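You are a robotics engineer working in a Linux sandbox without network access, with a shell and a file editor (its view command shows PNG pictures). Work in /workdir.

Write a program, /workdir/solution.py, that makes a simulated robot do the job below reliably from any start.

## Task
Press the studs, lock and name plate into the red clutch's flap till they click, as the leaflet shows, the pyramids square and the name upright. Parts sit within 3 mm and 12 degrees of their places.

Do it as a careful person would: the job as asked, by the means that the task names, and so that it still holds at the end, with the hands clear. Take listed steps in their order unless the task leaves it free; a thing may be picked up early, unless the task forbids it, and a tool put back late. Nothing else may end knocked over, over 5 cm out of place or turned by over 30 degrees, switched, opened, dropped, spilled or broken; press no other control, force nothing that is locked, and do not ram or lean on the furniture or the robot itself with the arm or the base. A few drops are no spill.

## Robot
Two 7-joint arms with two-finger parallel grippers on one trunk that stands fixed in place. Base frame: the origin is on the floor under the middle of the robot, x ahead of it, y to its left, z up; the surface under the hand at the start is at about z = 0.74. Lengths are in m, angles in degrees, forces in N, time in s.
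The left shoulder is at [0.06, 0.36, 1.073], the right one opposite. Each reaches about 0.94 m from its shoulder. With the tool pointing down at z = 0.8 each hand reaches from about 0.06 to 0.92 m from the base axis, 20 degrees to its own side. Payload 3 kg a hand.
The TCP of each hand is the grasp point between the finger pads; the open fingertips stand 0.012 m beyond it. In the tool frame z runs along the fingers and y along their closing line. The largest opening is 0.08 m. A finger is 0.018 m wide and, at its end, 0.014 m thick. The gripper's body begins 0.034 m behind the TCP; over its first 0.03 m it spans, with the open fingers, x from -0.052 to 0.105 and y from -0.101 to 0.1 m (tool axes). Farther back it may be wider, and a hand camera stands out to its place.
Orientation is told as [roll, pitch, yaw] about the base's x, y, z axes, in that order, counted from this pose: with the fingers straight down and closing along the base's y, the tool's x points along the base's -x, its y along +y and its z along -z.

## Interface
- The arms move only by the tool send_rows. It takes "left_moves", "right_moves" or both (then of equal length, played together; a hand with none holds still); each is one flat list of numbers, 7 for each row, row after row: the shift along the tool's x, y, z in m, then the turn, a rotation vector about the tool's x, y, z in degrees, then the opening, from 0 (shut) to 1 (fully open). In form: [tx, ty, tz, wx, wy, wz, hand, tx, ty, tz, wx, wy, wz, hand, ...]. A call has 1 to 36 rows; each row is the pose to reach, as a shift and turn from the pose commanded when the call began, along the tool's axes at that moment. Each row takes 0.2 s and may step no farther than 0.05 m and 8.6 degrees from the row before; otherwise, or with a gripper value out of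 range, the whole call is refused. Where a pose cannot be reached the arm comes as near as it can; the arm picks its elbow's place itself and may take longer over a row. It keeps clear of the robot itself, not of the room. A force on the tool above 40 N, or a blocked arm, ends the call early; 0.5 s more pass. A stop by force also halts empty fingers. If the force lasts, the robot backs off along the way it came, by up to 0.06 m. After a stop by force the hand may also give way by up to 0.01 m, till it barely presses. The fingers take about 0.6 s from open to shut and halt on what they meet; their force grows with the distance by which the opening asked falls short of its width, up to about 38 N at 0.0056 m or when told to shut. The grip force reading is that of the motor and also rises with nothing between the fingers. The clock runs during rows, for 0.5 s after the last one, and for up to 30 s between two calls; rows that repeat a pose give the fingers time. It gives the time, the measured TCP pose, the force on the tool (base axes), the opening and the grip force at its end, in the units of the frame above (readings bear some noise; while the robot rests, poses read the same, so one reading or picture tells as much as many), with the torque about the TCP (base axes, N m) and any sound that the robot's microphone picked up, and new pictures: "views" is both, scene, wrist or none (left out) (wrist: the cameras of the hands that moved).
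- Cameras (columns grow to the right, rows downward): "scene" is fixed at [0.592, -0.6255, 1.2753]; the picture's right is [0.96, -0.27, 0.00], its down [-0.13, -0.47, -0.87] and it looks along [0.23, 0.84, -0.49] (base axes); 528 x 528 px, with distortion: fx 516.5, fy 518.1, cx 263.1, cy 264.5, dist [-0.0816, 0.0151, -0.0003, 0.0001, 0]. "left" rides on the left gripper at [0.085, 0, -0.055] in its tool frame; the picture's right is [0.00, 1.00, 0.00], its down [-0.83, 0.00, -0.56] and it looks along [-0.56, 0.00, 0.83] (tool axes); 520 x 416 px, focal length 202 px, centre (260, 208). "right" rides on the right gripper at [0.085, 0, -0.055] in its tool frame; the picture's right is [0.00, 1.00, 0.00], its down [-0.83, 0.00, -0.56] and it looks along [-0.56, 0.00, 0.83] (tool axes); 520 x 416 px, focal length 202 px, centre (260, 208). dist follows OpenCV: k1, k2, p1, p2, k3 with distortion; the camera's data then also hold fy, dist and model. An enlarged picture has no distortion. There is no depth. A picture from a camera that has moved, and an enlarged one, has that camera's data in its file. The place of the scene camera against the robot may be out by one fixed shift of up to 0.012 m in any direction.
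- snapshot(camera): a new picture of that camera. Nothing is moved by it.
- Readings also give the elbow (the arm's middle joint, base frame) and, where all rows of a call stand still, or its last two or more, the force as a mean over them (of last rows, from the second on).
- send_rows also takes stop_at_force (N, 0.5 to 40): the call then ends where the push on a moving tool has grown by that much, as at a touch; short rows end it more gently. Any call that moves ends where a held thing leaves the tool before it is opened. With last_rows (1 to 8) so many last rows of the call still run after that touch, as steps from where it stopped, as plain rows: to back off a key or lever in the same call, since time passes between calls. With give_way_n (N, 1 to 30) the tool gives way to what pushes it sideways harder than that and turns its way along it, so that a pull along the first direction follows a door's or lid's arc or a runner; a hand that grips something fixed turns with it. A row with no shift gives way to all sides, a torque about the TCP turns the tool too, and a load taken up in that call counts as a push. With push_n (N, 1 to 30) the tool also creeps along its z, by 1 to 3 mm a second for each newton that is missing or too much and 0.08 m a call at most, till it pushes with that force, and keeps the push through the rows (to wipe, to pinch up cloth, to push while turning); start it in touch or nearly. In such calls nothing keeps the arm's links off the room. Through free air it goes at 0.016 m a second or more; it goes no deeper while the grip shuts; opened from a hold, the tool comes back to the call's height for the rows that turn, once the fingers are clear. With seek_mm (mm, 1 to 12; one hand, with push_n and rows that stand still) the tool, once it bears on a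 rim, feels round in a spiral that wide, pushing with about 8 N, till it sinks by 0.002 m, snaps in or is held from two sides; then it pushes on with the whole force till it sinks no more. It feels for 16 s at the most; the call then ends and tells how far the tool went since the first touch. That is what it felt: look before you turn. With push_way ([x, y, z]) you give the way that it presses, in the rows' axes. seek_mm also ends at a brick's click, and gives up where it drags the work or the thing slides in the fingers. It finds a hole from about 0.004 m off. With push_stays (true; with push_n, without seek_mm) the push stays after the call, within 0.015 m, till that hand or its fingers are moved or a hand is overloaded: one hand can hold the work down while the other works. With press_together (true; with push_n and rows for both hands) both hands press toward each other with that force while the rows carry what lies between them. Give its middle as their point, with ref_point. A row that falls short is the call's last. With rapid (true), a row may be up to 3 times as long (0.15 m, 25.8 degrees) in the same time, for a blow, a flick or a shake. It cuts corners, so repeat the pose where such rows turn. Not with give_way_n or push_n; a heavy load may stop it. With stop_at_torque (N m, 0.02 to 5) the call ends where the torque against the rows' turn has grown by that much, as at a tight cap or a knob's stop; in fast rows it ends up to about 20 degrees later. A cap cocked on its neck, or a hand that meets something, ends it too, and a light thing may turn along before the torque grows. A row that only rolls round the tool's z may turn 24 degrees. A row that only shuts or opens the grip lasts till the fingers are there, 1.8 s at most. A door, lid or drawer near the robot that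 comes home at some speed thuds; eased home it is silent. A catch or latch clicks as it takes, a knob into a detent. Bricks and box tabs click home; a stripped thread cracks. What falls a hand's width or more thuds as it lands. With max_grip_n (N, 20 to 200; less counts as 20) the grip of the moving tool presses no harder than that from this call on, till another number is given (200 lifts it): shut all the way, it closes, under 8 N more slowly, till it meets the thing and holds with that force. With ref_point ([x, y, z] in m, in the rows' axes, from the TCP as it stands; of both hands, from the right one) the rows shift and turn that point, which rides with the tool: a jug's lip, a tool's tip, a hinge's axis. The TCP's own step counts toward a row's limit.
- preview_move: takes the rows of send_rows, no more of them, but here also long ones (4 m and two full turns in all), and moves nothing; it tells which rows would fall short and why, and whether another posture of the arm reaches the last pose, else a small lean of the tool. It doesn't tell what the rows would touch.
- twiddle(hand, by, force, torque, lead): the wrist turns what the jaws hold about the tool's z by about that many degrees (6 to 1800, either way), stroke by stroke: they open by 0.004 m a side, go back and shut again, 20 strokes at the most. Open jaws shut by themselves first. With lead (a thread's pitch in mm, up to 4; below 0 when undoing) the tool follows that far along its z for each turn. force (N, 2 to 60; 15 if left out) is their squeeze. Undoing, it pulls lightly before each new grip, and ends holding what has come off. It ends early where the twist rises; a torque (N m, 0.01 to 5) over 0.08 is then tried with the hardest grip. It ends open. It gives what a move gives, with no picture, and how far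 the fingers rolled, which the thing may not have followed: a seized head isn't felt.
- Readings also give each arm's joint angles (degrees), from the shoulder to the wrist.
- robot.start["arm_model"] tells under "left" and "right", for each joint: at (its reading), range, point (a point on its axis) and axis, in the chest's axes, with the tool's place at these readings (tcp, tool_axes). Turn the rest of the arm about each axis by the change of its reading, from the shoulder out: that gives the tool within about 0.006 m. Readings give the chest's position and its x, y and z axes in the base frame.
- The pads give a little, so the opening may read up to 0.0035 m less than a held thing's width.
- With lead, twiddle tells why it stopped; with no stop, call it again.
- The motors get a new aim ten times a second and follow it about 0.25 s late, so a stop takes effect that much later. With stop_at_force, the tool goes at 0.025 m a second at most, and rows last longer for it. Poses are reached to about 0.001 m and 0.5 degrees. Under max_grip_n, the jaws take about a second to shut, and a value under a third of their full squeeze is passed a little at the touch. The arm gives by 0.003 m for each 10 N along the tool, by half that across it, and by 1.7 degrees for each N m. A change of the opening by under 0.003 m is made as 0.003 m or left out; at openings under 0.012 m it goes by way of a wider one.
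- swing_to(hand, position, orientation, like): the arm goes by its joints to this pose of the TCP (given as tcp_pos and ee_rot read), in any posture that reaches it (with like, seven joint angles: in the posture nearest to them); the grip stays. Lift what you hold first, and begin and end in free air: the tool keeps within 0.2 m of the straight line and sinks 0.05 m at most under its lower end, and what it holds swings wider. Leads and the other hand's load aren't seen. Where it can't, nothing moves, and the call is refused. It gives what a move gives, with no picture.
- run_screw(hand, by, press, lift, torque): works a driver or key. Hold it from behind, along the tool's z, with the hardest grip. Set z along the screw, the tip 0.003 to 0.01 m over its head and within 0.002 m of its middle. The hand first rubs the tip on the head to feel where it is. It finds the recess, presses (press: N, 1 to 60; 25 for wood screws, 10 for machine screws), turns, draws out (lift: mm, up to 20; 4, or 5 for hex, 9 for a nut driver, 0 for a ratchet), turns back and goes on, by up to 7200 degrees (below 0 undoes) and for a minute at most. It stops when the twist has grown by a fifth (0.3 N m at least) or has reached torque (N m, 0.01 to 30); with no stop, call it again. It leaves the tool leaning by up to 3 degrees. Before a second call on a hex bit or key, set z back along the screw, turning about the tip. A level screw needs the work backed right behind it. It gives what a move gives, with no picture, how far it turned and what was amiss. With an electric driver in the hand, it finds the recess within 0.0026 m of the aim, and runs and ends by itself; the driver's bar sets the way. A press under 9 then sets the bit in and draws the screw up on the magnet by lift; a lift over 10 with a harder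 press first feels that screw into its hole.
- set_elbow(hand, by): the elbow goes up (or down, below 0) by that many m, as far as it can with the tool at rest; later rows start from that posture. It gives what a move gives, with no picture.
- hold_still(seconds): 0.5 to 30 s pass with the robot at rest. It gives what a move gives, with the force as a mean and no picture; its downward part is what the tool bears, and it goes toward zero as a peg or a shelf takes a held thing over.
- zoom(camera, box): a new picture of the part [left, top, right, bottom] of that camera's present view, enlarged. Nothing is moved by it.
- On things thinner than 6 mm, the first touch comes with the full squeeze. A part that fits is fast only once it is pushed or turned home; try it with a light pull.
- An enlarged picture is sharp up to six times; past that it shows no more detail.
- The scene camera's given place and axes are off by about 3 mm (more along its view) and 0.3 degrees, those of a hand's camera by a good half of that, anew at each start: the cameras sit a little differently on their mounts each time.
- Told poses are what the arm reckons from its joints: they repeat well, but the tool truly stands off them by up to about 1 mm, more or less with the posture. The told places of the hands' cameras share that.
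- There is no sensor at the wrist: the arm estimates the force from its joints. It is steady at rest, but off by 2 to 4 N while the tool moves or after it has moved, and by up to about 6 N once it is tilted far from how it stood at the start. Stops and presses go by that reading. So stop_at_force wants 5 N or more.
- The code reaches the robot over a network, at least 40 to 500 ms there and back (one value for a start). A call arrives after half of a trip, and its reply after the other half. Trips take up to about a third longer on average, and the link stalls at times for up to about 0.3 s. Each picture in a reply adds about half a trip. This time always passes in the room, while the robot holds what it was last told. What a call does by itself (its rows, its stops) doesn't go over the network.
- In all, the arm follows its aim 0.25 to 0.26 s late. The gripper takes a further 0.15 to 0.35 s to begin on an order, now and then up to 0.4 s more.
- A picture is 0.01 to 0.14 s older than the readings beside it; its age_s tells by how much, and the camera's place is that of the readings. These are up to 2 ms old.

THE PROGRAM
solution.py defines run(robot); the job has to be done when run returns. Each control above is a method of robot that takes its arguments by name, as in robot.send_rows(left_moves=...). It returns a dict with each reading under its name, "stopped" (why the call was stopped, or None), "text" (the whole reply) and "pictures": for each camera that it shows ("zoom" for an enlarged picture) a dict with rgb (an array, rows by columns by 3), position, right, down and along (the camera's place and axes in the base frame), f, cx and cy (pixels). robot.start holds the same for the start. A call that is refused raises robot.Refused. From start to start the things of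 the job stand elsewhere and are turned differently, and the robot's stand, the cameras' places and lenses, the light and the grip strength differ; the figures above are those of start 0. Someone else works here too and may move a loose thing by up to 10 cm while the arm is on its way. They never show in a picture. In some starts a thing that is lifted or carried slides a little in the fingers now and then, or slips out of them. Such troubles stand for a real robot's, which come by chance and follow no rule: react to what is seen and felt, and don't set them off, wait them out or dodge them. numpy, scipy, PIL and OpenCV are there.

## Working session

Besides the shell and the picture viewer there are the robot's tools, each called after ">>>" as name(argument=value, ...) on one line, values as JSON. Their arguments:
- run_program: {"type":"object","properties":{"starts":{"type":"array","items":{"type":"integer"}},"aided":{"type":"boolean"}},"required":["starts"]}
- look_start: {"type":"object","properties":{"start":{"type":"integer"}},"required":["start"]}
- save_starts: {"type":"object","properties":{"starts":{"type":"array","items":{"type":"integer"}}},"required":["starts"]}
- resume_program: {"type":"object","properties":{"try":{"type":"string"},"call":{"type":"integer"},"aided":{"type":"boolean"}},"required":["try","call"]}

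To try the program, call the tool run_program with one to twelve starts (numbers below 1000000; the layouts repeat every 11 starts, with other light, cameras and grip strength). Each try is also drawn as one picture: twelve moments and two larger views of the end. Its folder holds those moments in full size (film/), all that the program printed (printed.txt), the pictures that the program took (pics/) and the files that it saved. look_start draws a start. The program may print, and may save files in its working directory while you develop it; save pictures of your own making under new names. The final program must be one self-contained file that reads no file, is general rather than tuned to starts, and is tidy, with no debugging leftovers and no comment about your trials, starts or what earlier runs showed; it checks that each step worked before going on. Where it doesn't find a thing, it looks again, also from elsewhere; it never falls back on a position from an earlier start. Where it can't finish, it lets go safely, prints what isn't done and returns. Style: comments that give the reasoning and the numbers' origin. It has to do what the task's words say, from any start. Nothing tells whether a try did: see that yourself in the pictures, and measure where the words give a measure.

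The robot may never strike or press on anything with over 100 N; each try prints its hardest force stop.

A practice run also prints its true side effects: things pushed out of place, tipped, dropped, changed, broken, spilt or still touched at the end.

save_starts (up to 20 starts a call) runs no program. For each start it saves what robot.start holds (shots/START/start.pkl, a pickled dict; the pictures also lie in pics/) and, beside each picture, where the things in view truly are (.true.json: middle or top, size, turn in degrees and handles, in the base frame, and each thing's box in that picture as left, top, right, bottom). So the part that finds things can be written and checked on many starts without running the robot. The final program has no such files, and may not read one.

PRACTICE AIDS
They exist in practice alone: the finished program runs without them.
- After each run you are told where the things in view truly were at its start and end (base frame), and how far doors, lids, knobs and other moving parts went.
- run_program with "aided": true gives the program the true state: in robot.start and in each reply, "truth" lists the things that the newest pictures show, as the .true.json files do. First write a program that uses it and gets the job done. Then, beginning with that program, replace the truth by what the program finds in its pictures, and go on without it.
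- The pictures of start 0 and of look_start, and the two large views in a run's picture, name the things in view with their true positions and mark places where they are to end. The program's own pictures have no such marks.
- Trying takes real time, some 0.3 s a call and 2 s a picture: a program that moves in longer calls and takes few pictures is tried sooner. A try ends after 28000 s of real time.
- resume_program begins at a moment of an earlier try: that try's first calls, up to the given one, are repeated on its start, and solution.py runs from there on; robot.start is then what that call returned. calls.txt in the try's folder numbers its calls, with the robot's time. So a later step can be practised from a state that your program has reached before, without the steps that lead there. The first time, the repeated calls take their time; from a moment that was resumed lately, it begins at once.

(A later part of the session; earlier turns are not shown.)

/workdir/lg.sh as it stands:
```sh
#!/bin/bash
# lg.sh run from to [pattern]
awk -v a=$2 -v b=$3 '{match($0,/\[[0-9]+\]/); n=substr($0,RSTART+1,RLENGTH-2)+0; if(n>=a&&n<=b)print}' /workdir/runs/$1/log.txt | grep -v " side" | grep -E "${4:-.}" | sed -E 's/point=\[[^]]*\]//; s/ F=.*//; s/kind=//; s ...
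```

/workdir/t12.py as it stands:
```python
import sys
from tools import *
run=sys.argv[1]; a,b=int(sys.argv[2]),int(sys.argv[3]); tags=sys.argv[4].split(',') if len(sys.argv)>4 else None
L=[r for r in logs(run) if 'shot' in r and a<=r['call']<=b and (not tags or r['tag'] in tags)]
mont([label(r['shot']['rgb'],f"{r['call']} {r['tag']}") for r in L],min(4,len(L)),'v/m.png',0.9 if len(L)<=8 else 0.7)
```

>>> run_program(starts=[18,20,21,1,200,201,202,203,204,205], aided=true)

```text
start 18: the program ran to its end; ended at 514 s after 295 calls; force stops 0; side effects: none; picture: runs/030_start18/film.png
truly, at the start (base frame, m): pyramid stud middle [0.771, 0.326, 0.767], turned -90.0 degrees; pyramid stud middle [0.771, 0.28, 0.767], turned -90.0 degrees; pyramid stud middle [0.771, 0.234, 0.767], turned -90.0 degrees; pyramid stud middle [0.771, 0.188, 0.767], turned -90.0 degrees; dome stud middle [0.771, -0.144, 0.767], turned -90.0 degrees; dome stud middle [0.771, -0.19, 0.767], turned -90.0 degrees; dome stud middle [0.771, -0.236, 0.767], turned -90.0 degrees; dome stud middle [0.771, -0.282, 0.767], turned -90.0 degrees; cone stud middle [0.851, 0.293, 0.768], turned -90.0 degrees; cone stud middle [0.851, 0.247, 0.768], turned -90.0 degrees; cone stud middle [0.851, 0.201, 0.768], turned -90.0 degrees; turn lock middle [0.851, -0.167, 0.77], turned -90.0 degrees; name plate middle [0.851, -0.253, 0.764], turned -90.0 degrees; box clutch middle [0.786, 0.022, 0.771], turned -90.0 degrees; clutch board middle [0.826, 0.022, 0.752], turned -90.0 degrees
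truly, at the end (base frame, m): pyramid stud middle [0.771, 0.326, 0.767], turned -90.0 degrees; pyramid stud middle [0.771, 0.28, 0.767], turned -90.0 degrees; pyramid stud middle [0.771, 0.234, 0.767], turned -90.0 degrees; pyramid stud middle [0.771, 0.188, 0.767], turned -90.0 degrees; dome stud middle [0.762, 0.068, 0.793], turned -77.0 degrees; dome stud middle [0.762, -0.026, 0.793], turned -63.0 degrees; dome stud middle [0.824, 0.069, 0.793], turned 69.0 degrees; dome stud middle [0.824, -0.025, 0.793], turned -82.0 degrees; cone stud middle [0.851, 0.293, 0.768], turned -90.0 degrees; cone stud middle [0.851, 0.247, 0.768], turned -90.0 degrees; cone stud middle [0.851, 0.201, 0.768], turned -90.0 degrees; turn lock middle [0.851, -0.167, 0.77], turned -90.0 degrees; name plate middle [0.851, -0.253, 0.764], turned -90.0 degrees; parcel scale switch middle [0.75, -0.704, 0.945], turned to -7.0 degrees (shut -7.0, open 7.0)
truly, parts that move: parcel scale switch turns from -7 (shut) to 7 (open) degrees: -7 at the start, -7 to -7 on the way, -7 at the end
Trying again, as the part slipped out of the right hand.
Trying again, as the part slipped out of the right hand.
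Trying again, as the right hand does not get to [ 0.8 -0.3  0.8].
Trying again, as the part slipped out of the right hand.
Trying again, as the part slipped out of the right hand.
Not done: 3 x cone stud, 1 x name plate, 1 x turn lock, 4 x pyramid stud.

start 20: the program ran to its end; ended at 452 s after 244 calls; force stops 0; side effects: none; picture: runs/030_start20/film.png
truly, at the start (base frame, m): pyramid stud middle [0.771, 0.326, 0.767], turned -90.0 degrees; pyramid stud middle [0.771, 0.28, 0.767], turned -90.0 degrees; pyramid stud middle [0.771, 0.234, 0.767], turned -90.0 degrees; pyramid stud middle [0.771, 0.188, 0.767], turned -90.0 degrees; dome stud middle [0.771, -0.144, 0.767], turned -90.0 degrees; dome stud middle [0.771, -0.19, 0.767], turned -90.0 degrees; dome stud middle [0.771, -0.236, 0.767], turned -90.0 degrees; dome stud middle [0.771, -0.282, 0.767], turned -90.0 degrees; cone stud middle [0.851, 0.293, 0.768], turned -90.0 degrees; cone stud middle [0.851, 0.247, 0.768], turned -90.0 degrees; cone stud middle [0.851, 0.201, 0.768], turned -90.0 degrees; turn lock middle [0.851, -0.167, 0.77], turned -90.0 degrees; name plate middle [0.851, -0.253, 0.764], turned -90.0 degrees; box clutch middle [0.786, 0.022, 0.771], turned -90.0 degrees
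truly, at the end (base frame, m): pyramid stud middle [0.771, 0.326, 0.767], turned -90.0 degrees; pyramid stud middle [0.771, 0.28, 0.767], turned -90.0 degrees; pyramid stud middle [0.771, 0.234, 0.767], turned -90.0 degrees; pyramid stud middle [0.771, 0.188, 0.767], turned -90.0 degrees; dome stud middle [0.771, -0.144, 0.767], turned -90.0 degrees; dome stud middle [0.771, -0.19, 0.767], turned -90.0 degrees; dome stud middle [0.771, -0.236, 0.767], turned -90.0 degrees; dome stud middle [0.771, -0.282, 0.767], turned -90.0 degrees; cone stud middle [0.794, 0.022, 0.794], turned -18.0 degrees; cone stud middle [0.794, 0.086, 0.794], turned -45.0 degrees; cone stud middle [0.794, -0.041, 0.794], turned -102.0 degrees; turn lock middle [0.851, -0.167, 0.77], turned -90.0 degrees; name plate middle [0.851, -0.253, 0.764], turned -90.0 degrees; parcel scale switch middle [0.75, -0.704, 0.945], turned to -7.0 degrees (shut -7.0, open 7.0)
truly, parts that move: parcel scale switch turns from -7 (shut) to 7 (open) degrees: -7 at the start, -7 to -7 on the way, -7 at the end
Trying again, as the part slipped out of the left hand.
Trying again, as the part slipped out of the right hand.
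Trying again, as the part slipped out of the left hand.
Trying again, as the part slipped out of the left hand.
Not done: 1 x name plate, 1 x turn lock, 4 x dome stud, 4 x pyramid stud.

start 21: the program ran to its end; ended at 284 s after 119 calls; force stops 0; side effects: none; picture: runs/030_start21/film.png
truly, at the start (base frame, m): pyramid stud middle [0.771, 0.326, 0.767], turned -90.0 degrees; pyramid stud middle [0.771, 0.28, 0.767], turned -90.0 degrees; pyramid stud middle [0.771, 0.234, 0.767], turned -90.0 degrees; pyramid stud middle [0.771, 0.188, 0.767], turned -90.0 degrees; dome stud middle [0.771, -0.144, 0.767], turned -90.0 degrees; dome stud middle [0.771, -0.19, 0.767], turned -90.0 degrees; dome stud middle [0.771, -0.236, 0.767], turned -90.0 degrees; dome stud middle [0.771, -0.282, 0.767], turned -90.0 degrees; cone stud middle [0.851, 0.293, 0.768], turned -90.0 degrees; cone stud middle [0.851, 0.247, 0.768], turned -90.0 degrees; cone stud middle [0.851, 0.201, 0.768], turned -90.0 degrees; turn lock middle [0.851, -0.167, 0.77], turned -90.0 degrees; name plate middle [0.851, -0.253, 0.764], turned -90.0 degrees
truly, at the end (base frame, m): pyramid stud middle [0.771, 0.326, 0.767], turned -90.0 degrees; pyramid stud middle [0.771, 0.28, 0.767], turned -90.0 degrees; pyramid stud middle [0.771, 0.234, 0.767], turned -90.0 degrees; pyramid stud middle [0.771, 0.188, 0.767], turned -90.0 degrees; dome stud middle [0.771, -0.144, 0.767], turned -90.0 degrees; dome stud middle [0.771, -0.19, 0.767], turned -90.0 degrees; dome stud middle [0.771, -0.236, 0.767], turned -90.0 degrees; dome stud middle [0.771, -0.282, 0.767], turned -90.0 degrees; cone stud middle [0.851, 0.293, 0.768], turned -90.0 degrees; cone stud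 middle [0.851, 0.247, 0.768], turned -90.0 degrees; cone stud middle [0.851, 0.201, 0.768], turned -90.0 degrees; turn lock middle [0.763, 0.022, 0.796], turned -90.0 degrees
truly, parts that move: parcel scale switch turns from -7 (shut) to 7 (open) degrees: -7 at the start, -7 to -7 on the way, -7 at the end
Trying again, as the part slipped out of the right hand.
Trying again, as the fingers met something on the way to the name plate.
Trying again, as the part slipped out of the right hand.
Not done: 3 x cone stud, 4 x dome stud, 4 x pyramid stud.

start 1: the program ran to its end; ended at 494 s after 226 calls; force stops 0; side effects: none; picture: runs/030_start1/film.png
truly, at the start (base frame, m): pyramid stud middle [0.771, 0.426, 0.767], turned -90.0 degrees; pyramid stud middle [0.771, 0.38, 0.767], turned -90.0 degrees; pyramid stud middle [0.771, 0.334, 0.767], turned -90.0 degrees; pyramid stud middle [0.771, 0.288, 0.767], turned -90.0 degrees; dome stud middle [0.771, -0.044, 0.767], turned -90.0 degrees; dome stud middle [0.771, -0.09, 0.767], turned -90.0 degrees; dome stud middle [0.771, -0.136, 0.767], turned -90.0 degrees; dome stud middle [0.771, -0.182, 0.767], turned -90.0 degrees; cone stud middle [0.851, 0.393, 0.768], turned -90.0 degrees; cone stud middle [0.851, 0.347, 0.768], turned -90.0 degrees; cone stud middle [0.851, 0.301, 0.768], turned -90.0 degrees; turn lock middle [0.851, -0.067, 0.77], turned -90.0 degrees; name plate middle [0.851, -0.153, 0.764], turned -90.0 degrees; box clutch middle [0.786, 0.122, 0.771], turned -90.0 degrees
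truly, at the end (base frame, m): pyramid stud middle [0.771, 0.426, 0.767], turned -90.0 degrees; pyramid stud middle [0.771, 0.38, 0.767], turned -90.0 degrees; pyramid stud middle [0.771, 0.334, 0.767], turned -90.0 degrees; pyramid stud middle [0.771, 0.288, 0.767], turned -90.0 degrees; dome stud middle [0.771, -0.09, 0.767], turned -90.0 degrees; dome stud middle [0.771, -0.136, 0.767], turned -90.0 degrees; dome stud middle [0.771, -0.182, 0.767], turned -90.0 degrees; cone stud middle [0.851, 0.393, 0.768], turned -90.0 degrees; cone stud middle [0.851, 0.347, 0.768], turned -90.0 degrees; cone stud middle [0.851, 0.301, 0.768], turned -90.0 degrees; turn lock middle [0.763, 0.122, 0.796], turned 90.0 degrees; name plate middle [0.825, 0.122, 0.79], turned -90.0 degrees
truly, parts that move: parcel scale switch turns from -7 (shut) to 7 (open) degrees: -7 at the start, -7 to -7 on the way, -7 at the end
Trying again, as the part slipped out of the right hand.
Trying again, as the part slipped out of the right hand.
Not done: 3 x cone stud, 4 x dome stud, 4 x pyramid stud.

start 200: the program ran to its end; ended at 732 s after 438 calls; force stops 1, the hardest at 40 N; side effects: clutch dome0 on the floor; picture: runs/030_start200/film.png
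truly, at the start (base frame, m): pyramid stud middle [0.771, 0.326, 0.767], turned -90.0 degrees; pyramid stud middle [0.771, 0.28, 0.767], turned -90.0 degrees; pyramid stud middle [0.771, 0.234, 0.767], turned -90.0 degrees; pyramid stud middle [0.771, 0.188, 0.767], turned -90.0 degrees; dome stud middle [0.771, -0.144, 0.767], turned -90.0 degrees; dome stud middle [0.771, -0.19, 0.767], turned -90.0 degrees; dome stud middle [0.771, -0.236, 0.767], turned -90.0 degrees; dome stud middle [0.771, -0.282, 0.767], turned -90.0 degrees; cone stud middle [0.851, 0.293, 0.768], turned -90.0 degrees; cone stud middle [0.851, 0.247, 0.768], turned -90.0 degrees; cone stud middle [0.851, 0.201, 0.768], turned -90.0 degrees; turn lock middle [0.851, -0.167, 0.77], turned -90.0 degrees; name plate middle [0.851, -0.253, 0.764], turned -90.0 degrees; box clutch middle [0.786, 0.022, 0.771], turned -90.0 degrees
truly, at the end (base frame, m): pyramid stud middle [0.824, -0.058, 0.793], turned -90.0 degrees; pyramid stud middle [0.762, -0.058, 0.793], turned -90.0 degrees; pyramid stud middle [0.824, 0.102, 0.793], turned -90.0 degrees; pyramid stud middle [0.762, 0.102, 0.793], turned 90.0 degrees; dome stud middle [0.762, -0.025, 0.793], turned -96.0 degrees; dome stud middle [0.824, 0.069, 0.793], turned -56.0 degrees; dome stud middle [0.824, -0.025, 0.793], turned -45.0 degrees; cone stud middle [0.793, 0.022, 0.794], turned -51.0 degrees; cone stud middle [0.793, 0.086, 0.794], turned -99.0 degrees; cone stud middle [0.793, -0.041, 0.794], turned -109.0 degrees; turn lock middle [0.762, 0.022, 0.796], turned -90.0 degrees; name plate middle [0.824, 0.022, 0.79], turned -90.0 degrees; parcel scale switch middle [0.75, -0.704, 0.945], turned to -7.0 degrees (shut -7.0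, open 7.0)
truly, parts that move: parcel scale switch turns from -7 (shut) to 7 (open) degrees: -7 at the start, -7 to -7 on the way, -7 at the end
Trying again, as the part slipped out of the left hand.
Trying again, as the fingers did not close on the cone stud.
Trying again, as the part slipped out of the right hand.
Trying again, as the part slipped out of the right hand.
Trying again, as the part slipped out of the right hand.
A dome stud is nowhere to be seen.
FAILED not every dome stud has clicked home
Trying again, as the part slipped out of the left hand.
Not done: 1 x dome stud.

start 201: the program ran to its end; ended at 732 s after 421 calls; force stops 0; side effects: none; picture: runs/030_start201/film.png
truly, at the start (base frame, m): pyramid stud middle [0.771, 0.276, 0.767], turned -90.0 degrees; pyramid stud middle [0.771, 0.23, 0.767], turned -90.0 degrees; pyramid stud middle [0.771, 0.184, 0.767], turned -90.0 degrees; pyramid stud middle [0.771, 0.138, 0.767], turned -90.0 degrees; dome stud middle [0.771, -0.194, 0.767], turned -90.0 degrees; dome stud middle [0.771, -0.24, 0.767], turned -90.0 degrees; dome stud middle [0.771, -0.286, 0.767], turned -90.0 degrees; dome stud middle [0.771, -0.332, 0.767], turned -90.0 degrees; cone stud middle [0.851, 0.243, 0.768], turned -90.0 degrees; cone stud middle [0.851, 0.197, 0.768], turned -90.0 degrees; cone stud middle [0.851, 0.151, 0.768], turned -90.0 degrees; turn lock middle [0.851, -0.217, 0.77], turned -90.0 degrees; name plate middle [0.851, -0.303, 0.764], turned -90.0 degrees; box clutch middle [0.786, -0.028, 0.771], turned -90.0 degrees; clutch board middle [0.826, -0.028, 0.752], turned -90.0 degrees
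truly, at the end (base frame, m): pyramid stud middle [0.824, 0.053, 0.793], turned -179.0 degrees; pyramid stud middle [0.825, -0.107, 0.793], turned -89.0 degrees; pyramid stud middle [0.763, -0.108, 0.793], turned -90.0 degrees; pyramid stud middle [0.762, 0.052, 0.793], turned -90.0 degrees; dome stud middle [0.763, 0.019, 0.793], turned 50.0 degrees; dome stud middle [0.763, -0.075, 0.793], turned -140.0 degrees; dome stud middle [0.825, -0.074, 0.793], turned -41.0 degrees; dome stud middle [0.825, 0.02, 0.793], turned -54.0 degrees; cone stud middle [0.794, -0.028, 0.794], turned -109.0 degrees; cone stud middle [0.794, 0.036, 0.794], turned 18.0 degrees; cone stud middle [0.794, -0.091, 0.794], turned -105.0 degrees; turn lock middle [0.763, -0.028, 0.796], turned -90.0 degrees; name plate middle [0.825, -0.027, 0.79], turned -90.0 degrees; parcel scale switch middle [0.75, -0.754, 0.945], turned to -7.0 degrees (shut -7.0, open 7.0)
truly, parts that move: parcel scale switch turns from -7 (shut) to 7 (open) degrees: -7 at the start, -7 to -7 on the way, -7 at the end
Trying again, as the part slipped out of the left hand.
Trying again, as the part slipped out of the right hand.
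Trying again, as the right hand does not get to [ 0.8 -0.2  0.8].
Trying again, as the part slipped out of the left hand.
All parts have clicked home.

start 202: the program ran to its end; ended at 474 s after 276 calls; force stops 1, the hardest at 40 N; side effects: none; picture: runs/030_start202/film.png
truly, at the start (base frame, m): pyramid stud middle [0.771, 0.276, 0.767], turned -90.0 degrees; pyramid stud middle [0.771, 0.23, 0.767], turned -90.0 degrees; pyramid stud middle [0.771, 0.184, 0.767], turned -90.0 degrees; pyramid stud middle [0.771, 0.138, 0.767], turned -90.0 degrees; dome stud middle [0.771, -0.194, 0.767], turned -90.0 degrees; dome stud middle [0.771, -0.24, 0.767], turned -90.0 degrees; dome stud middle [0.771, -0.286, 0.767], turned -90.0 degrees; dome stud middle [0.771, -0.332, 0.767], turned -90.0 degrees; cone stud middle [0.851, 0.243, 0.768], turned -90.0 degrees; cone stud middle [0.851, 0.197, 0.768], turned -90.0 degrees; cone stud middle [0.851, 0.151, 0.768], turned -90.0 degrees; turn lock middle [0.851, -0.217, 0.77], turned -90.0 degrees; name plate middle [0.851, -0.303, 0.764], turned -90.0 degrees; box clutch middle [0.786, -0.028, 0.771], turned -90.0 degrees; clutch board middle [0.826, -0.028, 0.752], turned -90.0 degrees
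truly, at the end (base frame, m): pyramid stud middle [0.824, -0.108, 0.793], turned -90.0 degrees; pyramid stud middle [0.762, -0.108, 0.793], turned -90.0 degrees; pyramid stud middle [0.763, 0.052, 0.793], turned -90.0 degrees; pyramid stud middle [0.825, 0.052, 0.793], turned -90.0 degrees; dome stud middle [0.763, 0.019, 0.793], turned -66.0 degrees; dome stud middle [0.824, -0.075, 0.793], turned -42.0 degrees; dome stud middle [0.825, 0.019, 0.793], turned -55.0 degrees; cone stud middle [0.794, 0.036, 0.794], turned -102.0 degrees; cone stud middle [0.793, -0.028, 0.794], turned -109.0 degrees; cone stud middle [0.793, -0.091, 0.794], turned -104.0 degrees; turn lock middle [0.762, -0.028, 0.796], turned 90.0 degrees; name plate middle [0.824, -0.028, 0.79], turned -90.0 degrees
truly, parts that move: parcel scale switch turns from -7 (shut) to 7 (open) degrees: -7 at the start, -7 to -7 on the way, -7 at the end
Trying again, as the part slipped out of the right hand.
Trying again, as the right hand does not get to [ 0.8 -0.2  0.8].
All parts have clicked home.

start 203: the program ran to its end; ended at 999 s after 494 calls; force stops 0; side effects: none; picture: runs/030_start203/film.png
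truly, at the start (base frame, m): pyramid stud middle [0.771, 0.326, 0.767], turned -90.0 degrees; pyramid stud middle [0.771, 0.28, 0.767], turned -90.0 degrees; pyramid stud middle [0.771, 0.234, 0.767], turned -90.0 degrees; pyramid stud middle [0.771, 0.188, 0.767], turned -90.0 degrees; dome stud middle [0.771, -0.144, 0.767], turned -90.0 degrees; dome stud middle [0.771, -0.19, 0.767], turned -90.0 degrees; dome stud middle [0.771, -0.236, 0.767], turned -90.0 degrees; dome stud middle [0.771, -0.282, 0.767], turned -90.0 degrees; cone stud middle [0.851, 0.293, 0.768], turned -90.0 degrees; cone stud middle [0.851, 0.247, 0.768], turned -90.0 degrees; cone stud middle [0.851, 0.201, 0.768], turned -90.0 degrees; turn lock middle [0.851, -0.167, 0.77], turned -90.0 degrees; name plate middle [0.851, -0.253, 0.764], turned -90.0 degrees; box clutch middle [0.786, 0.022, 0.771], turned -90.0 degrees
truly, at the end (base frame, m): pyramid stud middle [0.826, 0.102, 0.793], turned -1.0 degrees; pyramid stud middle [0.764, -0.058, 0.793], turned 0.0 degrees; pyramid stud middle [0.826, -0.058, 0.793], turned -91.0 degrees; pyramid stud middle [0.764, 0.102, 0.793], turned -90.0 degrees; dome stud middle [0.764, -0.025, 0.793], turned -45.0 degrees; dome stud middle [0.769, -0.088, 0.759], turned -99.0 degrees; dome stud middle [0.826, 0.069, 0.793], turned 27.0 degrees; dome stud middle [0.826, -0.025, 0.793], turned -43.0 degrees; cone stud middle [0.795, 0.022, 0.794], turned -59.0 degrees; cone stud middle [0.795, 0.085, 0.794], turned -100.0 degrees; cone stud middle [0.795, -0.042, 0.794], turned -107.0 degrees; turn lock middle [0.764, 0.022, 0.796], turned -90.0 degrees; name plate middle [0.826, 0.022, 0.79], turned -90.0 degrees; parcel scale switch middle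 [0.75, -0.704, 0.945], turned to -7.0 degrees (shut -7.0, open 7.0)
truly, parts that move: parcel scale switch turns from -7 (shut) to 7 (open) degrees: -7 at the start, -7 to -7 on the way, -7 at the end
Trying again, as the part slipped out of the left hand.
Trying again, as the part slipped out of the right hand.
Trying again, as the part slipped out of the right hand.
The fingers can't get at the dome stud at [ 0.8 -0.1  0.8].
FAILED not every dome stud has clicked home
Trying again, as the part slipped out of the left hand.
Trying again, as the pyramid stud is not where it was.
Trying again, as the part slipped out of the left hand.
Trying again, as the fingers did not close on the pyramid stud.
Not done: 1 x dome stud.

start 204: the program ran to its end; ended at 1714 s after 820 calls; force stops 0; side effects: none; picture: runs/030_start204/film.png
truly, at the start (base frame, m): pyramid stud middle [0.771, 0.426, 0.767], turned -90.0 degrees; pyramid stud middle [0.771, 0.38, 0.767], turned -90.0 degrees; pyramid stud middle [0.771, 0.334, 0.767], turned -90.0 degrees; pyramid stud middle [0.771, 0.288, 0.767], turned -90.0 degrees; dome stud middle [0.771, -0.044, 0.767], turned -90.0 degrees; dome stud middle [0.771, -0.09, 0.767], turned -90.0 degrees; dome stud middle [0.771, -0.136, 0.767], turned -90.0 degrees; dome stud middle [0.771, -0.182, 0.767], turned -90.0 degrees; cone stud middle [0.851, 0.393, 0.768], turned -90.0 degrees; cone stud middle [0.851, 0.347, 0.768], turned -90.0 degrees; cone stud middle [0.851, 0.301, 0.768], turned -90.0 degrees; turn lock middle [0.851, -0.067, 0.77], turned -90.0 degrees; name plate middle [0.851, -0.153, 0.764], turned -90.0 degrees
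truly, at the end (base frame, m): pyramid stud middle [0.756, 0.202, 0.793], turned -180.0 degrees; pyramid stud middle [0.757, 0.042, 0.793], turned -180.0 degrees; pyramid stud middle [0.819, 0.043, 0.793], turned -90.0 degrees; pyramid stud middle [0.818, 0.203, 0.793], turned -90.0 degrees; dome stud middle [0.757, 0.075, 0.793], turned -112.0 degrees; dome stud middle [0.756, 0.169, 0.793], turned -20.0 degrees; dome stud middle [0.818, 0.17, 0.793], turned 148.0 degrees; dome stud middle [0.819, 0.076, 0.793], turned -124.0 degrees; cone stud middle [0.787, 0.186, 0.794], turned -105.0 degrees; cone stud middle [0.788, 0.122, 0.794], turned -109.0 degrees; cone stud middle [0.788, 0.059, 0.794], turned -100.0 degrees; turn lock middle [0.757, 0.122, 0.796], turned -89.0 degrees; name plate middle [0.83, -0.12, 0.757], turned -80.0 degrees; parcel scale switch middle [0.75, -0.604, 0.945], turned to -7.0 degrees (shut -7.0, open 7.0)
truly, parts that move: parcel scale switch turns from -7 (shut) to 7 (open) degrees: -7 at the start, -7 to -7 on the way, -7 at the end
Trying again, as the part slipped out of the right hand.
Trying again, as the fingers did not close on the name plate.
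Trying again, as the fingers did not close on the name plate.
Trying again, as the fingers met something on the way to the name plate.
Trying again, as the fingers met something on the way to the name plate.
Trying again, as the fingers met something on the way to the name plate.
Trying again, as the fingers met something on the way to the name plate.
Trying again, as the fingers met something on the way to the name plate.
Trying again, as the fingers met something on the way to the name plate.
Trying again, as the fingers met something on the way to the name plate.
Trying again, as the fingers met something on the way to the name plate.
Trying again, as the fingers met something on the way to the name plate.
Trying again, as the fingers met something on the way to the name plate.
Trying again, as the fingers met something on the way to the name plate.
Trying again, as the fingers met something on the way to the name plate.
FAILED not every name plate has clicked home
Trying again, as the part slipped out of the left hand.
Trying again, as the part slipped out of the right hand.
Trying again, as the fingers met something on the way to the dome stud.
Trying again, as the fingers met something on the way to the dome stud.
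Trying again, as the fingers met something on the way to the dome stud.
Trying again, as the fingers met something on the way to the dome stud.
Trying again, as the part slipped out of the left hand.
Trying again, as the part slipped out of the left hand.
Trying again, as the part slipped out of the left hand.
Trying again, as the pyramid stud did not click.
Trying again, as the part slipped out of the left hand.
Not done: 1 x name plate.

start 205: the program ran to its end; ended at 815 s after 452 calls; force stops 0; side effects: none; picture: runs/030_start205/film.png
truly, at the start (base frame, m): pyramid stud middle [0.771, 0.326, 0.767], turned -90.0 degrees; pyramid stud middle [0.771, 0.28, 0.767], turned -90.0 degrees; pyramid stud middle [0.771, 0.234, 0.767], turned -90.0 degrees; pyramid stud middle [0.771, 0.188, 0.767], turned -90.0 degrees; dome stud middle [0.771, -0.144, 0.767], turned -90.0 degrees; dome stud middle [0.771, -0.19, 0.767], turned -90.0 degrees; dome stud middle [0.771, -0.236, 0.767], turned -90.0 degrees; dome stud middle [0.771, -0.282, 0.767], turned -90.0 degrees; cone stud middle [0.851, 0.293, 0.768], turned -90.0 degrees; cone stud middle [0.851, 0.247, 0.768], turned -90.0 degrees; cone stud middle [0.851, 0.201, 0.768], turned -90.0 degrees; turn lock middle [0.851, -0.167, 0.77], turned -90.0 degrees; name plate middle [0.851, -0.253, 0.764], turned -90.0 degrees; box clutch middle [0.786, 0.022, 0.771], turned -90.0 degrees; clutch board middle [0.826, 0.022, 0.752], turned -90.0 degrees
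truly, at the end (base frame, m): pyramid stud middle [0.826, -0.058, 0.793], turned -90.0 degrees; pyramid stud middle [0.764, 0.102, 0.793], turned 89.0 degrees; pyramid stud middle [0.764, -0.058, 0.793], turned -90.0 degrees; pyramid stud middle [0.826, 0.102, 0.793], turned 0.0 degrees; dome stud middle [0.764, 0.069, 0.793], turned -65.0 degrees; dome stud middle [0.764, -0.025, 0.793], turned -45.0 degrees; dome stud middle [0.826, 0.069, 0.793], turned -56.0 degrees; dome stud middle [0.826, -0.025, 0.793], turned -41.0 degrees; cone stud middle [0.795, 0.022, 0.794], turned -71.0 degrees; cone stud middle [0.795, 0.085, 0.794], turned -99.0 degrees; cone stud middle [0.795, -0.042, 0.794], turned -110.0 degrees; turn lock middle [0.764, 0.022, 0.796], turned -90.0 degrees; name plate middle [0.826, 0.022, 0.79], turned -90.0 degrees
Trying again, as the part slipped out of the left hand.
Trying again, as the part slipped out of the right hand.
Trying again, as the part slipped out of the left hand.
Trying again, as the part slipped out of the left hand.
All parts have clicked home.
```

```bash
cd /workdir; for s in 18 201 202; do echo == $s; grep -n -B6 -A3 "does not get" runs/030_start$s/log.txt | cut -c1-330; done; for s in 18 20 21 1 200 201 202 203 204 205; do grep -c untwist runs/030_start$s/log.txt; done
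```

```text
== 18
55-[139] 238.2 side
56-[139] 238.2 lying kind=dome stud part=[ 805.3 -271.8  763.3]/-23.2 point=[ 805.7 -271.9  763. ] tilt=162.0 fit=1.03 TRUE-part=[ 0.9 -0.   0. ] yaw -89.0 tilt 162
57-[139] 238.2 LEG kind=dome stud hand=right out=21.6 grip=[-6.2  0.9 -2.6] off=11.0 play=8.0 tilt=52.0 give=0 to=None cost=9.81
58-   [140] 247.8 ['right hand out of reach, approached as far as the arm can: row 2 (row 2: joint 6 at its end (1 is at the shoulder); short by 0.013 m and 6.0 degrees)']
59-   [141] 248.7 ['right hand out of reach, approached as far as the arm can: row 1 (row 1: joint 5, 6 at its end (1 is at the shoulder); short by 0.025 m and 8.0 degrees)']
60-   [142] 249.5 ['right hand out of reach, approached as far as the arm can: row 1 (row 1: joint 5, 6 at its end (1 is at the shoulder); short by 0.026 m and 8.0 degrees)']
61:[142] 249.5 trouble what=the right hand does not get to [ 0.8 -0.3  0.8]
62-[142] 249.5 untwist hand=right q=[4.8, 52.0, -11.9, 70.4, -163.4, -32.9, -10.4]
63-   [143] 250.3 ['right hand out of reach, approached as far as the arm can: row 1 (row 1: joint 5, 6 at its end (1 is at the shoulder); short by 0.022 m and 0.0 degrees)']
64-[147] 259.6 flap flap=[793.8  22.1 791. ]/0.2 holes=14 TRUE-flap=[ 1.2 -0.1 -1. ] yaw -90.0
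== 201
94-[215] 356.5 side
95-[215] 356.5 lying kind=dome stud part=[ 807.5 -195.   760.5]/177.0 point=[ 803.1 -195.   763. ] tilt=88.14 fit=0.73 TRUE-part=[-1.1 -0.1 -0.6] yaw -92.0 tilt 90
96-[215] 356.5 LEG kind=dome stud hand=right out=7.52 grip=[-8.9  0.4  5.3] off=20.0 play=8.0 tilt=-24.0 give=0 to=None cost=5.37
97-   [216] 367.0 ['right hand out of reach, approached as far as the arm can: row 2 (row 2: joint 5, 6 at its end (1 is at the shoulder); short by 0.022 m and 3.0 degrees)']
98-   [217] 367.8 ['right hand out of reach, approached as far as the arm can: row 1 (row 1: joint 5, 6 at its end (1 is at the shoulder); short by 0.031 m and 3.0 degrees)']
99-   [218] 368.5 ['right hand out of reach, approached as far as the arm can: row 1 (row 1: joint 5, 6 at its end (1 is at the shoulder); short by 0.031 m and 3.0 degrees)']
100:[218] 368.5 trouble what=the right hand does not get to [ 0.8 -0.2  0.8]
101-[218] 368.5 untwist hand=right q=[15.8, 58.3, -15.4, 60.9, -164.4, -33.2, -1.7]
102-   [219] 370.2 ['right hand out of reach, approached as far as the arm can: row 1 (row 1: joint 5, 6 at its end (1 is at the shoulder); short by 0.033 m and 0.0 degrees)']
103-[222] 377.8 flap flap=[794.3 -27.7 791.3]/0.3 holes=6 TRUE-flap=[ 0.7 -0.3 -1.3] yaw -90.0
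== 202
39-[102] 159.3 side
40-[102] 159.3 lying kind=turn lock part=[ 810.5 -177.2  765. ]/-163.5 point=[ 806.1 -177.6  764. ] tilt=126.6 fit=2.09 TRUE-part=[-0.2  0.5 -0.7] yaw -73.0 tilt 127
41-[102] 159.3 LEG kind=turn lock hand=right out=163.57 grip=[-9.   1.3  2.6] off=22.0 play=8.0 tilt=52.0 give=0 to=None cost=11.44
42-   [103] 178.6 ['right hand out of reach, approached as far as the arm can: row 3 (row 3: joint 5, 6 at its end (1 is at the shoulder); short by 0.003 m and 4.0 degrees)']
43-   [104] 179.3 ['right hand out of reach, approached as far as the arm can: row 1 (row 1: joint 5, 6 at its end (1 is at the shoulder); short by 0.007 m and 7.0 degrees)']
44-   [105] 180.2 ['right hand out of reach, approached as far as the arm can: row 1 (row 1: joint 5, 6 at its end (1 is at the shoulder); short by 0.007 m and 7.0 degrees)']
45:[105] 180.2 trouble what=the right hand does not get to [ 0.8 -0.2  0.8]
46-[105] 180.2 untwist hand=right q=[22.3, 54.1, -23.8, 70.0, -161.8, -33.3, 18.8]
47-   [106] 181.4 ['right hand out of reach, approached as far as the arm can: row 1 (row 1: joint 5, 6 at its end (1 is at the shoulder); short by 0.032 m and 0.0 degrees)']
48-[109] 190.2 flap flap=[793.6 -27.6 791.2]/-0.2 holes=9 TRUE-flap=[ 0.4 -0.4 -1.2] yaw -90.0
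1
0
0
0
0
1
1
0
0
0
```

```bash
cd /workdir && for s in 200 202; do echo == $s; grep -n -i -B4 -A3 "40 N\|above 40\|too high\|overload" runs/030_start$s/log.txt | cut -c1-300 | head -30; done; W=230 ./lg.sh 030_start204 0 330 | grep -v "^   \[" | grep -v "search\|top \|flap " | sed -n 20,70p
```

```text
== 200
56-[128] 234.6 gripped kind=cone stud part=[851.  200.9 764.1]/0.0 opening=12.4 width=14.0 TRUE-part=[-0.   0.1 -0.1] yaw -90.0 tilt 0
57-[131] 238.9 give kind=cone stud part=[793.3 -40.7 820.6]/-0.1 flap=[793.6  21.6 790.9]/-0.1 holes=4 held=[-7.8  0.  14.4] TRUE-part=[0.7 0.7 0.4] yaw -110.0 tilt 0 TRUE-flap=[ 1.4  0.4 -0.9] yaw -90.0
58-[133] 242.4 touch at=[-0.1 -0.1  1.3] stopped=True
59-[134] 245.0 press moved=[ 0.6  0.1 -3.1] click=True F=[-1.4, 0.8, 0.0],[0.5, -0.7, 1.0]
60:   [135] 246.2 ['stopped in row 1 (left hand): the force on the tool passed its limit at 40 N (the readings are from after the stop); the commanded pose is now the measured one']
61-[137] 248.2 LEG kind=cone stud hand=left out=-1.86 grip=[ 2.3 -0.4 15.9] off=20.0 play=8.0 tilt=20.0 give=-20 to=[ 0.  63.5] cost=6.0
62-[139] 251.5 take kind=cone stud part=[851.1 247.1 764.1]/0.0 was=[850.9 247.  764.1]/0.0 fit=1.03 TRUE-part=[-0.1 -0.1 -0.1] yaw -90.0 tilt 0
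63-[142] 255.1 gripped kind=cone stud part=[851.1 247.1 764.1]/0.0 opening=12.4 width=14.0 TRUE-part=[-0.1 -0.1 -0.1] yaw -90.0 tilt 0
== 202
66-[143] 268.1 take kind=turn lock part=[582.8 -22.8 745.8]/-51.6 was=[582.3 -22.6 745.8]/-50.6 fit=2.96 TRUE-part=[-0.4 -0.2 -0.6] yaw 39.0 tilt 27
67-[146] 272.2 gripped kind=turn lock part=[582.6 -22.6 745.6]/-51.6 opening=41.0 width=42.0 TRUE-part=[-0.2 -0.4 -0.4] yaw 39.0 tilt 27
68-[149] 276.7 give kind=turn lock part=[756.4 -27.9 820.4]/-0.1 flap=[793.9 -27.4 790.7]/-0.1 holes=4 held=[-6.4  0.  14.7] TRUE-part=[-0.4 -0.1 -0.4] yaw 90.0 tilt 1 TRUE-flap=[ 0.1 -0.6 -0.7] yaw -90.0
69-[151] 280.2 touch at=[0.2 0.1 1.2] stopped=True
70:   [152] 282.3 ['stopped in row 8 (left hand): the force on the tool passed its limit at 40 N (the readings are from after the stop); the commanded pose is now the measured one']
71-[152] 282.3 press moved=[ 0.1  0.  -2.9] click=True F=[-3.3, -2.0, 1.5],[-0.2, -1.1, -0.6]
72-[154] 284.5 LEG kind=dome stud hand=right out=-0.4 grip=[ 2.3  0.4 15.9] off=20.0 play=8.0 tilt=20.0 give=-40 to=[-31. -47.] cost=8.34
73-[157] 291.6 take kind=dome stud part=[ 770.9 -240.3  764.1]/0.0 was=[ 771.1 -239.9  764.1]/0.0 fit=0.59 TRUE-part=[ 0.1  0.3 -0.1] yaw -90.0 tilt 0
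[60] 103.3 touch at=[ 0.5 -0.5 1.3] stopped=True
[61] 105.8 press moved=[-0.5 0.4 -3.3] click=True
[63] 108.7 LEG name plate hand=right out=14.85 grip=[-0.2 0. 16.2] off=26.0 play=8.0 tilt=26.0 give=0 to=[-31. 0.] cost=10.86
[66] 115.3 take name plate part=[ 851.8 -153.3 764.2]/-0.2 was=[ 851.3 -153.3 764.2]/-0.2 fit=2.85 TRUE-part=[-0.8 0.3 -0.2] yaw -90.0 tilt 0
[69] 119.2 gripped name plate part=[ 851.8 -153.3 764.2]/-0.2 opening=50.6 width=52.0 TRUE-part=[ 0.2 1.3 -0.2] yaw -90.0 tilt 0
[72] 123.2 DROP name plate f=0.09 at=[ 844.8 -122.1 837. ]
[74] 125.8 trouble what=the part slipped out of the right hand
[90] 147.4 lying name plate part=[ 840. -121.9 757.2]/0.0 tilt=38.23 fit=2.84 TRUE-part=[-1.3 0.9 0.2] yaw -90.0 tilt 38
[90] 147.4 LEG name plate hand=right out=80.82 grip=[ 8.1 -1.9 14.3] off=32.1 play=8.0 tilt=-6.0 give=0 to=None cost=26.03
[92] 172.7 take name plate part=[ 839.9 -121.7 757.2]/0.1 was=[ 840. -121.9 757.2]/0.0 fit=2.44 TRUE-part=[-1.2 0.7 0.2] yaw -90.0 tilt 38
[95] 176.8 gripped name plate part=[ 839.9 -121.7 757.3]/0.1 opening=0.0 width=36.1 TRUE-part=[-3.2 1.7 0.1] yaw -90.0 tilt 33
[95] 176.8 trouble what=the fingers did not close on the name plate
[112] 201.3 lying name plate part=[ 836.9 -121.1 757.3]/0.0 tilt=38.8 fit=2.78 TRUE-part=[-0.3 0.1 0.1] yaw -90.0 tilt 38
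[112] 201.3 LEG name plate hand=right out=75.93 grip=[ 8.3 -2. 14.1] off=32.1 play=4.5 tilt=-14.0 give=0 to=None cost=29.69
[114] 224.9 take name plate part=[ 836.8 -120.8 757.3]/0.0 was=[ 836.9 -121.1 757.3]/0.0 fit=2.28 TRUE-part=[-0.1 -0.2 0.1] yaw -90.0 tilt 38
[118] 229.9 gripped name plate part=[ 836.8 -120.8 757.4]/0.0 opening=0.0 width=39.3 TRUE-part=[-3.1 0.8 0. ] yaw -90.0 tilt 35
[118] 229.9 trouble what=the fingers did not close on the name plate
[136] 255.2 lying name plate part=[ 834.1 -120.6 757. ]/-0.3 tilt=37.66 fit=2.77 TRUE-part=[-0.4 0.6 0.4] yaw -90.0 tilt 38
[136] 255.2 LEG name plate hand=right out=17.36 grip=[-1.7 0. 12.1] off=10.0 play=8.0 tilt=-32.0 give=0 to=None cost=9.09
[138] 276.6 take name plate part=[ 833.9 -120.4 757. ]/-0.8 was=[ 834.1 -120.6 757. ]/-0.3 fit=1.61 TRUE-part=[-0.2 0.4 0.4] yaw -90.0 tilt 38
[139] 278.9 trouble what=the fingers met something on the way to the name plate
[154] 299.4 lying name plate part=[ 834.2 -120.6 756.6]/-0.3 tilt=37.74 fit=2.78 TRUE-part=[-0.5 0.6 0.8] yaw -90.0 tilt 38
[154] 299.4 LEG name plate hand=right out=197.39 grip=[-1.7 0. 14. ] off=22.0 play=4.5 tilt=52.0 give=0 to=None cost=10.68
[156] 323.7 take name plate part=[ 834.2 -121.1 756.6]/0.2 was=[ 834.2 -120.6 756.6]/-0.3 fit=2.79 TRUE-part=[-0.5 1.1 0.8] yaw -90.0 tilt 38
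[158] 327.4 trouble what=the fingers met something on the way to the name plate
[172] 349.6 lying name plate part=[ 833.9 -120.6 756.9]/0.2 tilt=36.45 fit=2.77 TRUE-part=[-0.2 0.6 0.5] yaw -90.0 tilt 38
[172] 349.6 LEG name plate hand=right out=197.37 grip=[-1.9 0. 12.3] off=11.0 play=8.0 tilt=52.0 give=0 to=None cost=7.77
[174] 373.9 take name plate part=[ 833.9 -120.9 756.9]/-0.4 was=[ 833.9 -120.6 756.9]/0.2 fit=2.82 TRUE-part=[-0.2 0.9 0.5] yaw -90.0 tilt 38
[175] 376.3 trouble what=the fingers met something on the way to the name plate
[190] 399.7 lying name plate part=[ 834.2 -120.7 757. ]/-0.6 tilt=36.19 fit=2.79 TRUE-part=[-0.5 0.7 0.4] yaw -90.0 tilt 38
[190] 399.7 LEG name plate hand=right out=197.38 grip=[-2.2 -0.1 13.6] off=22.0 play=4.5 tilt=52.0 give=0 to=None cost=9.54
[192] 423.8 take name plate part=[ 833.2 -121. 757. ]/-0.3 was=[ 834.2 -120.7 757. ]/-0.6 fit=2.76 TRUE-part=[0.5 1. 0.4] yaw -90.0 tilt 38
[194] 427.6 trouble what=the fingers met something on the way to the name plate
[208] 449.9 lying name plate part=[ 834.2 -120.8 756.7]/-0.2 tilt=23.26 fit=2.7 TRUE-part=[-0.4 0.8 0.7] yaw -90.0 tilt 38
[208] 449.9 LEG name plate hand=right out=197.34 grip=[-4.1 -0. 11.5] off=11.0 play=4.5 tilt=52.0 give=0 to=None cost=7.57
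[210] 472.5 take name plate part=[ 833.6 -120.7 756.7]/-0.4 was=[ 834.2 -120.8 756.7]/-0.2 fit=2.71 TRUE-part=[0.2 0.7 0.7] yaw -90.0 tilt 38
[212] 476.2 trouble what=the fingers met something on the way to the name plate
[226] 499.1 lying name plate part=[ 834.1 -120.6 757. ]/-0.3 tilt=36.16 fit=2.77 TRUE-part=[-0.4 0.6 0.4] yaw -90.0 tilt 38
[226] 499.1 LEG name plate hand=right out=197.39 grip=[-2.3 -0. 13.6] off=22.0 play=4.5 tilt=52.0 give=0 to=None cost=9.62
[228] 522.8 take name plate part=[ 833.9 -121.2 757. ]/-0.2 was=[ 834.1 -120.6 757. ]/-0.3 fit=2.75 TRUE-part=[-0.2 1.2 0.4] yaw -90.0 tilt 38
[230] 526.5 trouble what=the fingers met something on the way to the name plate
[245] 551.6 lying name plate part=[ 834.2 -120.4 756.8]/-0.1 tilt=36.82 fit=2.79 TRUE-part=[-0.5 0.4 0.6] yaw -90.0 tilt 38
[245] 551.6 LEG name plate hand=right out=197.4 grip=[-2. 0.1 13.8] off=22.0 play=4.5 tilt=52.0 give=0 to=None cost=10.13
[247] 576.8 take name plate part=[ 833.6 -120.8 756.8]/-0.1 was=[ 834.2 -120.4 756.8]/-0.1 fit=2.77 TRUE-part=[0.1 0.8 0.6] yaw -90.0 tilt 38
[249] 580.6 trouble what=the fingers met something on the way to the name plate
[264] 606.0 lying name plate part=[ 834.4 -120.7 756.4]/-0.6 tilt=36.82 fit=2.79 TRUE-part=[-0.7 0.7 1. ] yaw -90.0 tilt 38
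[264] 606.0 LEG name plate hand=right out=197.38 grip=[-1.8 -0.2 14.1] off=22.0 play=4.5 tilt=52.0 give=0 to=None cost=10.81
[266] 631.2 take name plate part=[ 834.9 -120.9 756.4]/-0.9 was=[ 834.4 -120.7 756.4]/-0.6 fit=2.77 TRUE-part=[-1.2 0.9 1. ] yaw -90.0 tilt 38
[268] 634.9 trouble what=the fingers met something on the way to the name plate
[283] 658.6 lying name plate part=[ 834.3 -120.7 757.1]/-0.0 tilt=37.29 fit=2.78 TRUE-part=[-0.6 0.7 0.3] yaw -90.0 tilt 38
[283] 658.6 LEG name plate hand=right out=197.38 grip=[-2.1 0. 13.5] off=22.0 play=4.5 tilt=52.0 give=0 to=None cost=9.61
```

```bash
cd /workdir && W=330 ./lg.sh 030_start204 136 180 | grep -v "search\|top \|flap "; python3 t12.py 030_start204 136 176 take,lying,top; grep -n "^13[89] \|^15[678] \|^17[45] " runs/030_start204/q.txt | cut -d'|' -f2
```

```text
[136] 255.2 lying name plate part=[ 834.1 -120.6 757. ]/-0.3 tilt=37.66 fit=2.77 TRUE-part=[-0.4 0.6 0.4] yaw -90.0 tilt 38
[136] 255.2 LEG name plate hand=right out=17.36 grip=[-1.7 0. 12.1] off=10.0 play=8.0 tilt=-32.0 give=0 to=None cost=9.09
[138] 276.6 take name plate part=[ 833.9 -120.4 757. ]/-0.8 was=[ 834.1 -120.6 757. ]/-0.3 fit=1.61 TRUE-part=[-0.2 0.4 0.4] yaw -90.0 tilt 38
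[139] 278.9 trouble what=the fingers met something on the way to the name plate
[154] 299.4 lying name plate part=[ 834.2 -120.6 756.6]/-0.3 tilt=37.74 fit=2.78 TRUE-part=[-0.5 0.6 0.8] yaw -90.0 tilt 38
[154] 299.4 LEG name plate hand=right out=197.39 grip=[-1.7 0. 14. ] off=22.0 play=4.5 tilt=52.0 give=0 to=None cost=10.68
[156] 323.7 take name plate part=[ 834.2 -121.1 756.6]/0.2 was=[ 834.2 -120.6 756.6]/-0.3 fit=2.79 TRUE-part=[-0.5 1.1 0.8] yaw -90.0 tilt 38
[158] 327.4 trouble what=the fingers met something on the way to the name plate
[172] 349.6 lying name plate part=[ 833.9 -120.6 756.9]/0.2 tilt=36.45 fit=2.77 TRUE-part=[-0.2 0.6 0.5] yaw -90.0 tilt 38
[172] 349.6 LEG name plate hand=right out=197.37 grip=[-1.9 0. 12.3] off=11.0 play=8.0 tilt=52.0 give=0 to=None cost=7.77
[174] 373.9 take name plate part=[ 833.9 -120.9 756.9]/-0.4 was=[ 833.9 -120.6 756.9]/0.2 fit=2.82 TRUE-part=[-0.2 0.9 0.5] yaw -90.0 tilt 38
[175] 376.3 trouble what=the fingers met something on the way to the name plate
 [0.8252, -0.1204, 0.7792] [-0.3, 10.1, 179.9] [22.3, 65.7, -7.2, 60.8, 4.9, 44.1, -163.3]
 [0.8245, -0.1207, 0.7948] [0.0, -21.9, 0.3] [44.6, 67.3, -36.6, 72.9, 43.8, 31.7, -1.3]
 [0.8244, -0.1205, 0.7781] [-0.4, -22.0, 0.6] [43.9, 69.2, -35.9, 71.7, 43.5, 30.6, -0.9]
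 [0.8251, -0.1204, 0.7794] [0.4, -11.5, -0.3] [41.8, 73.7, -41.4, 60.4, 46.9, 49.3, 0.8]
```

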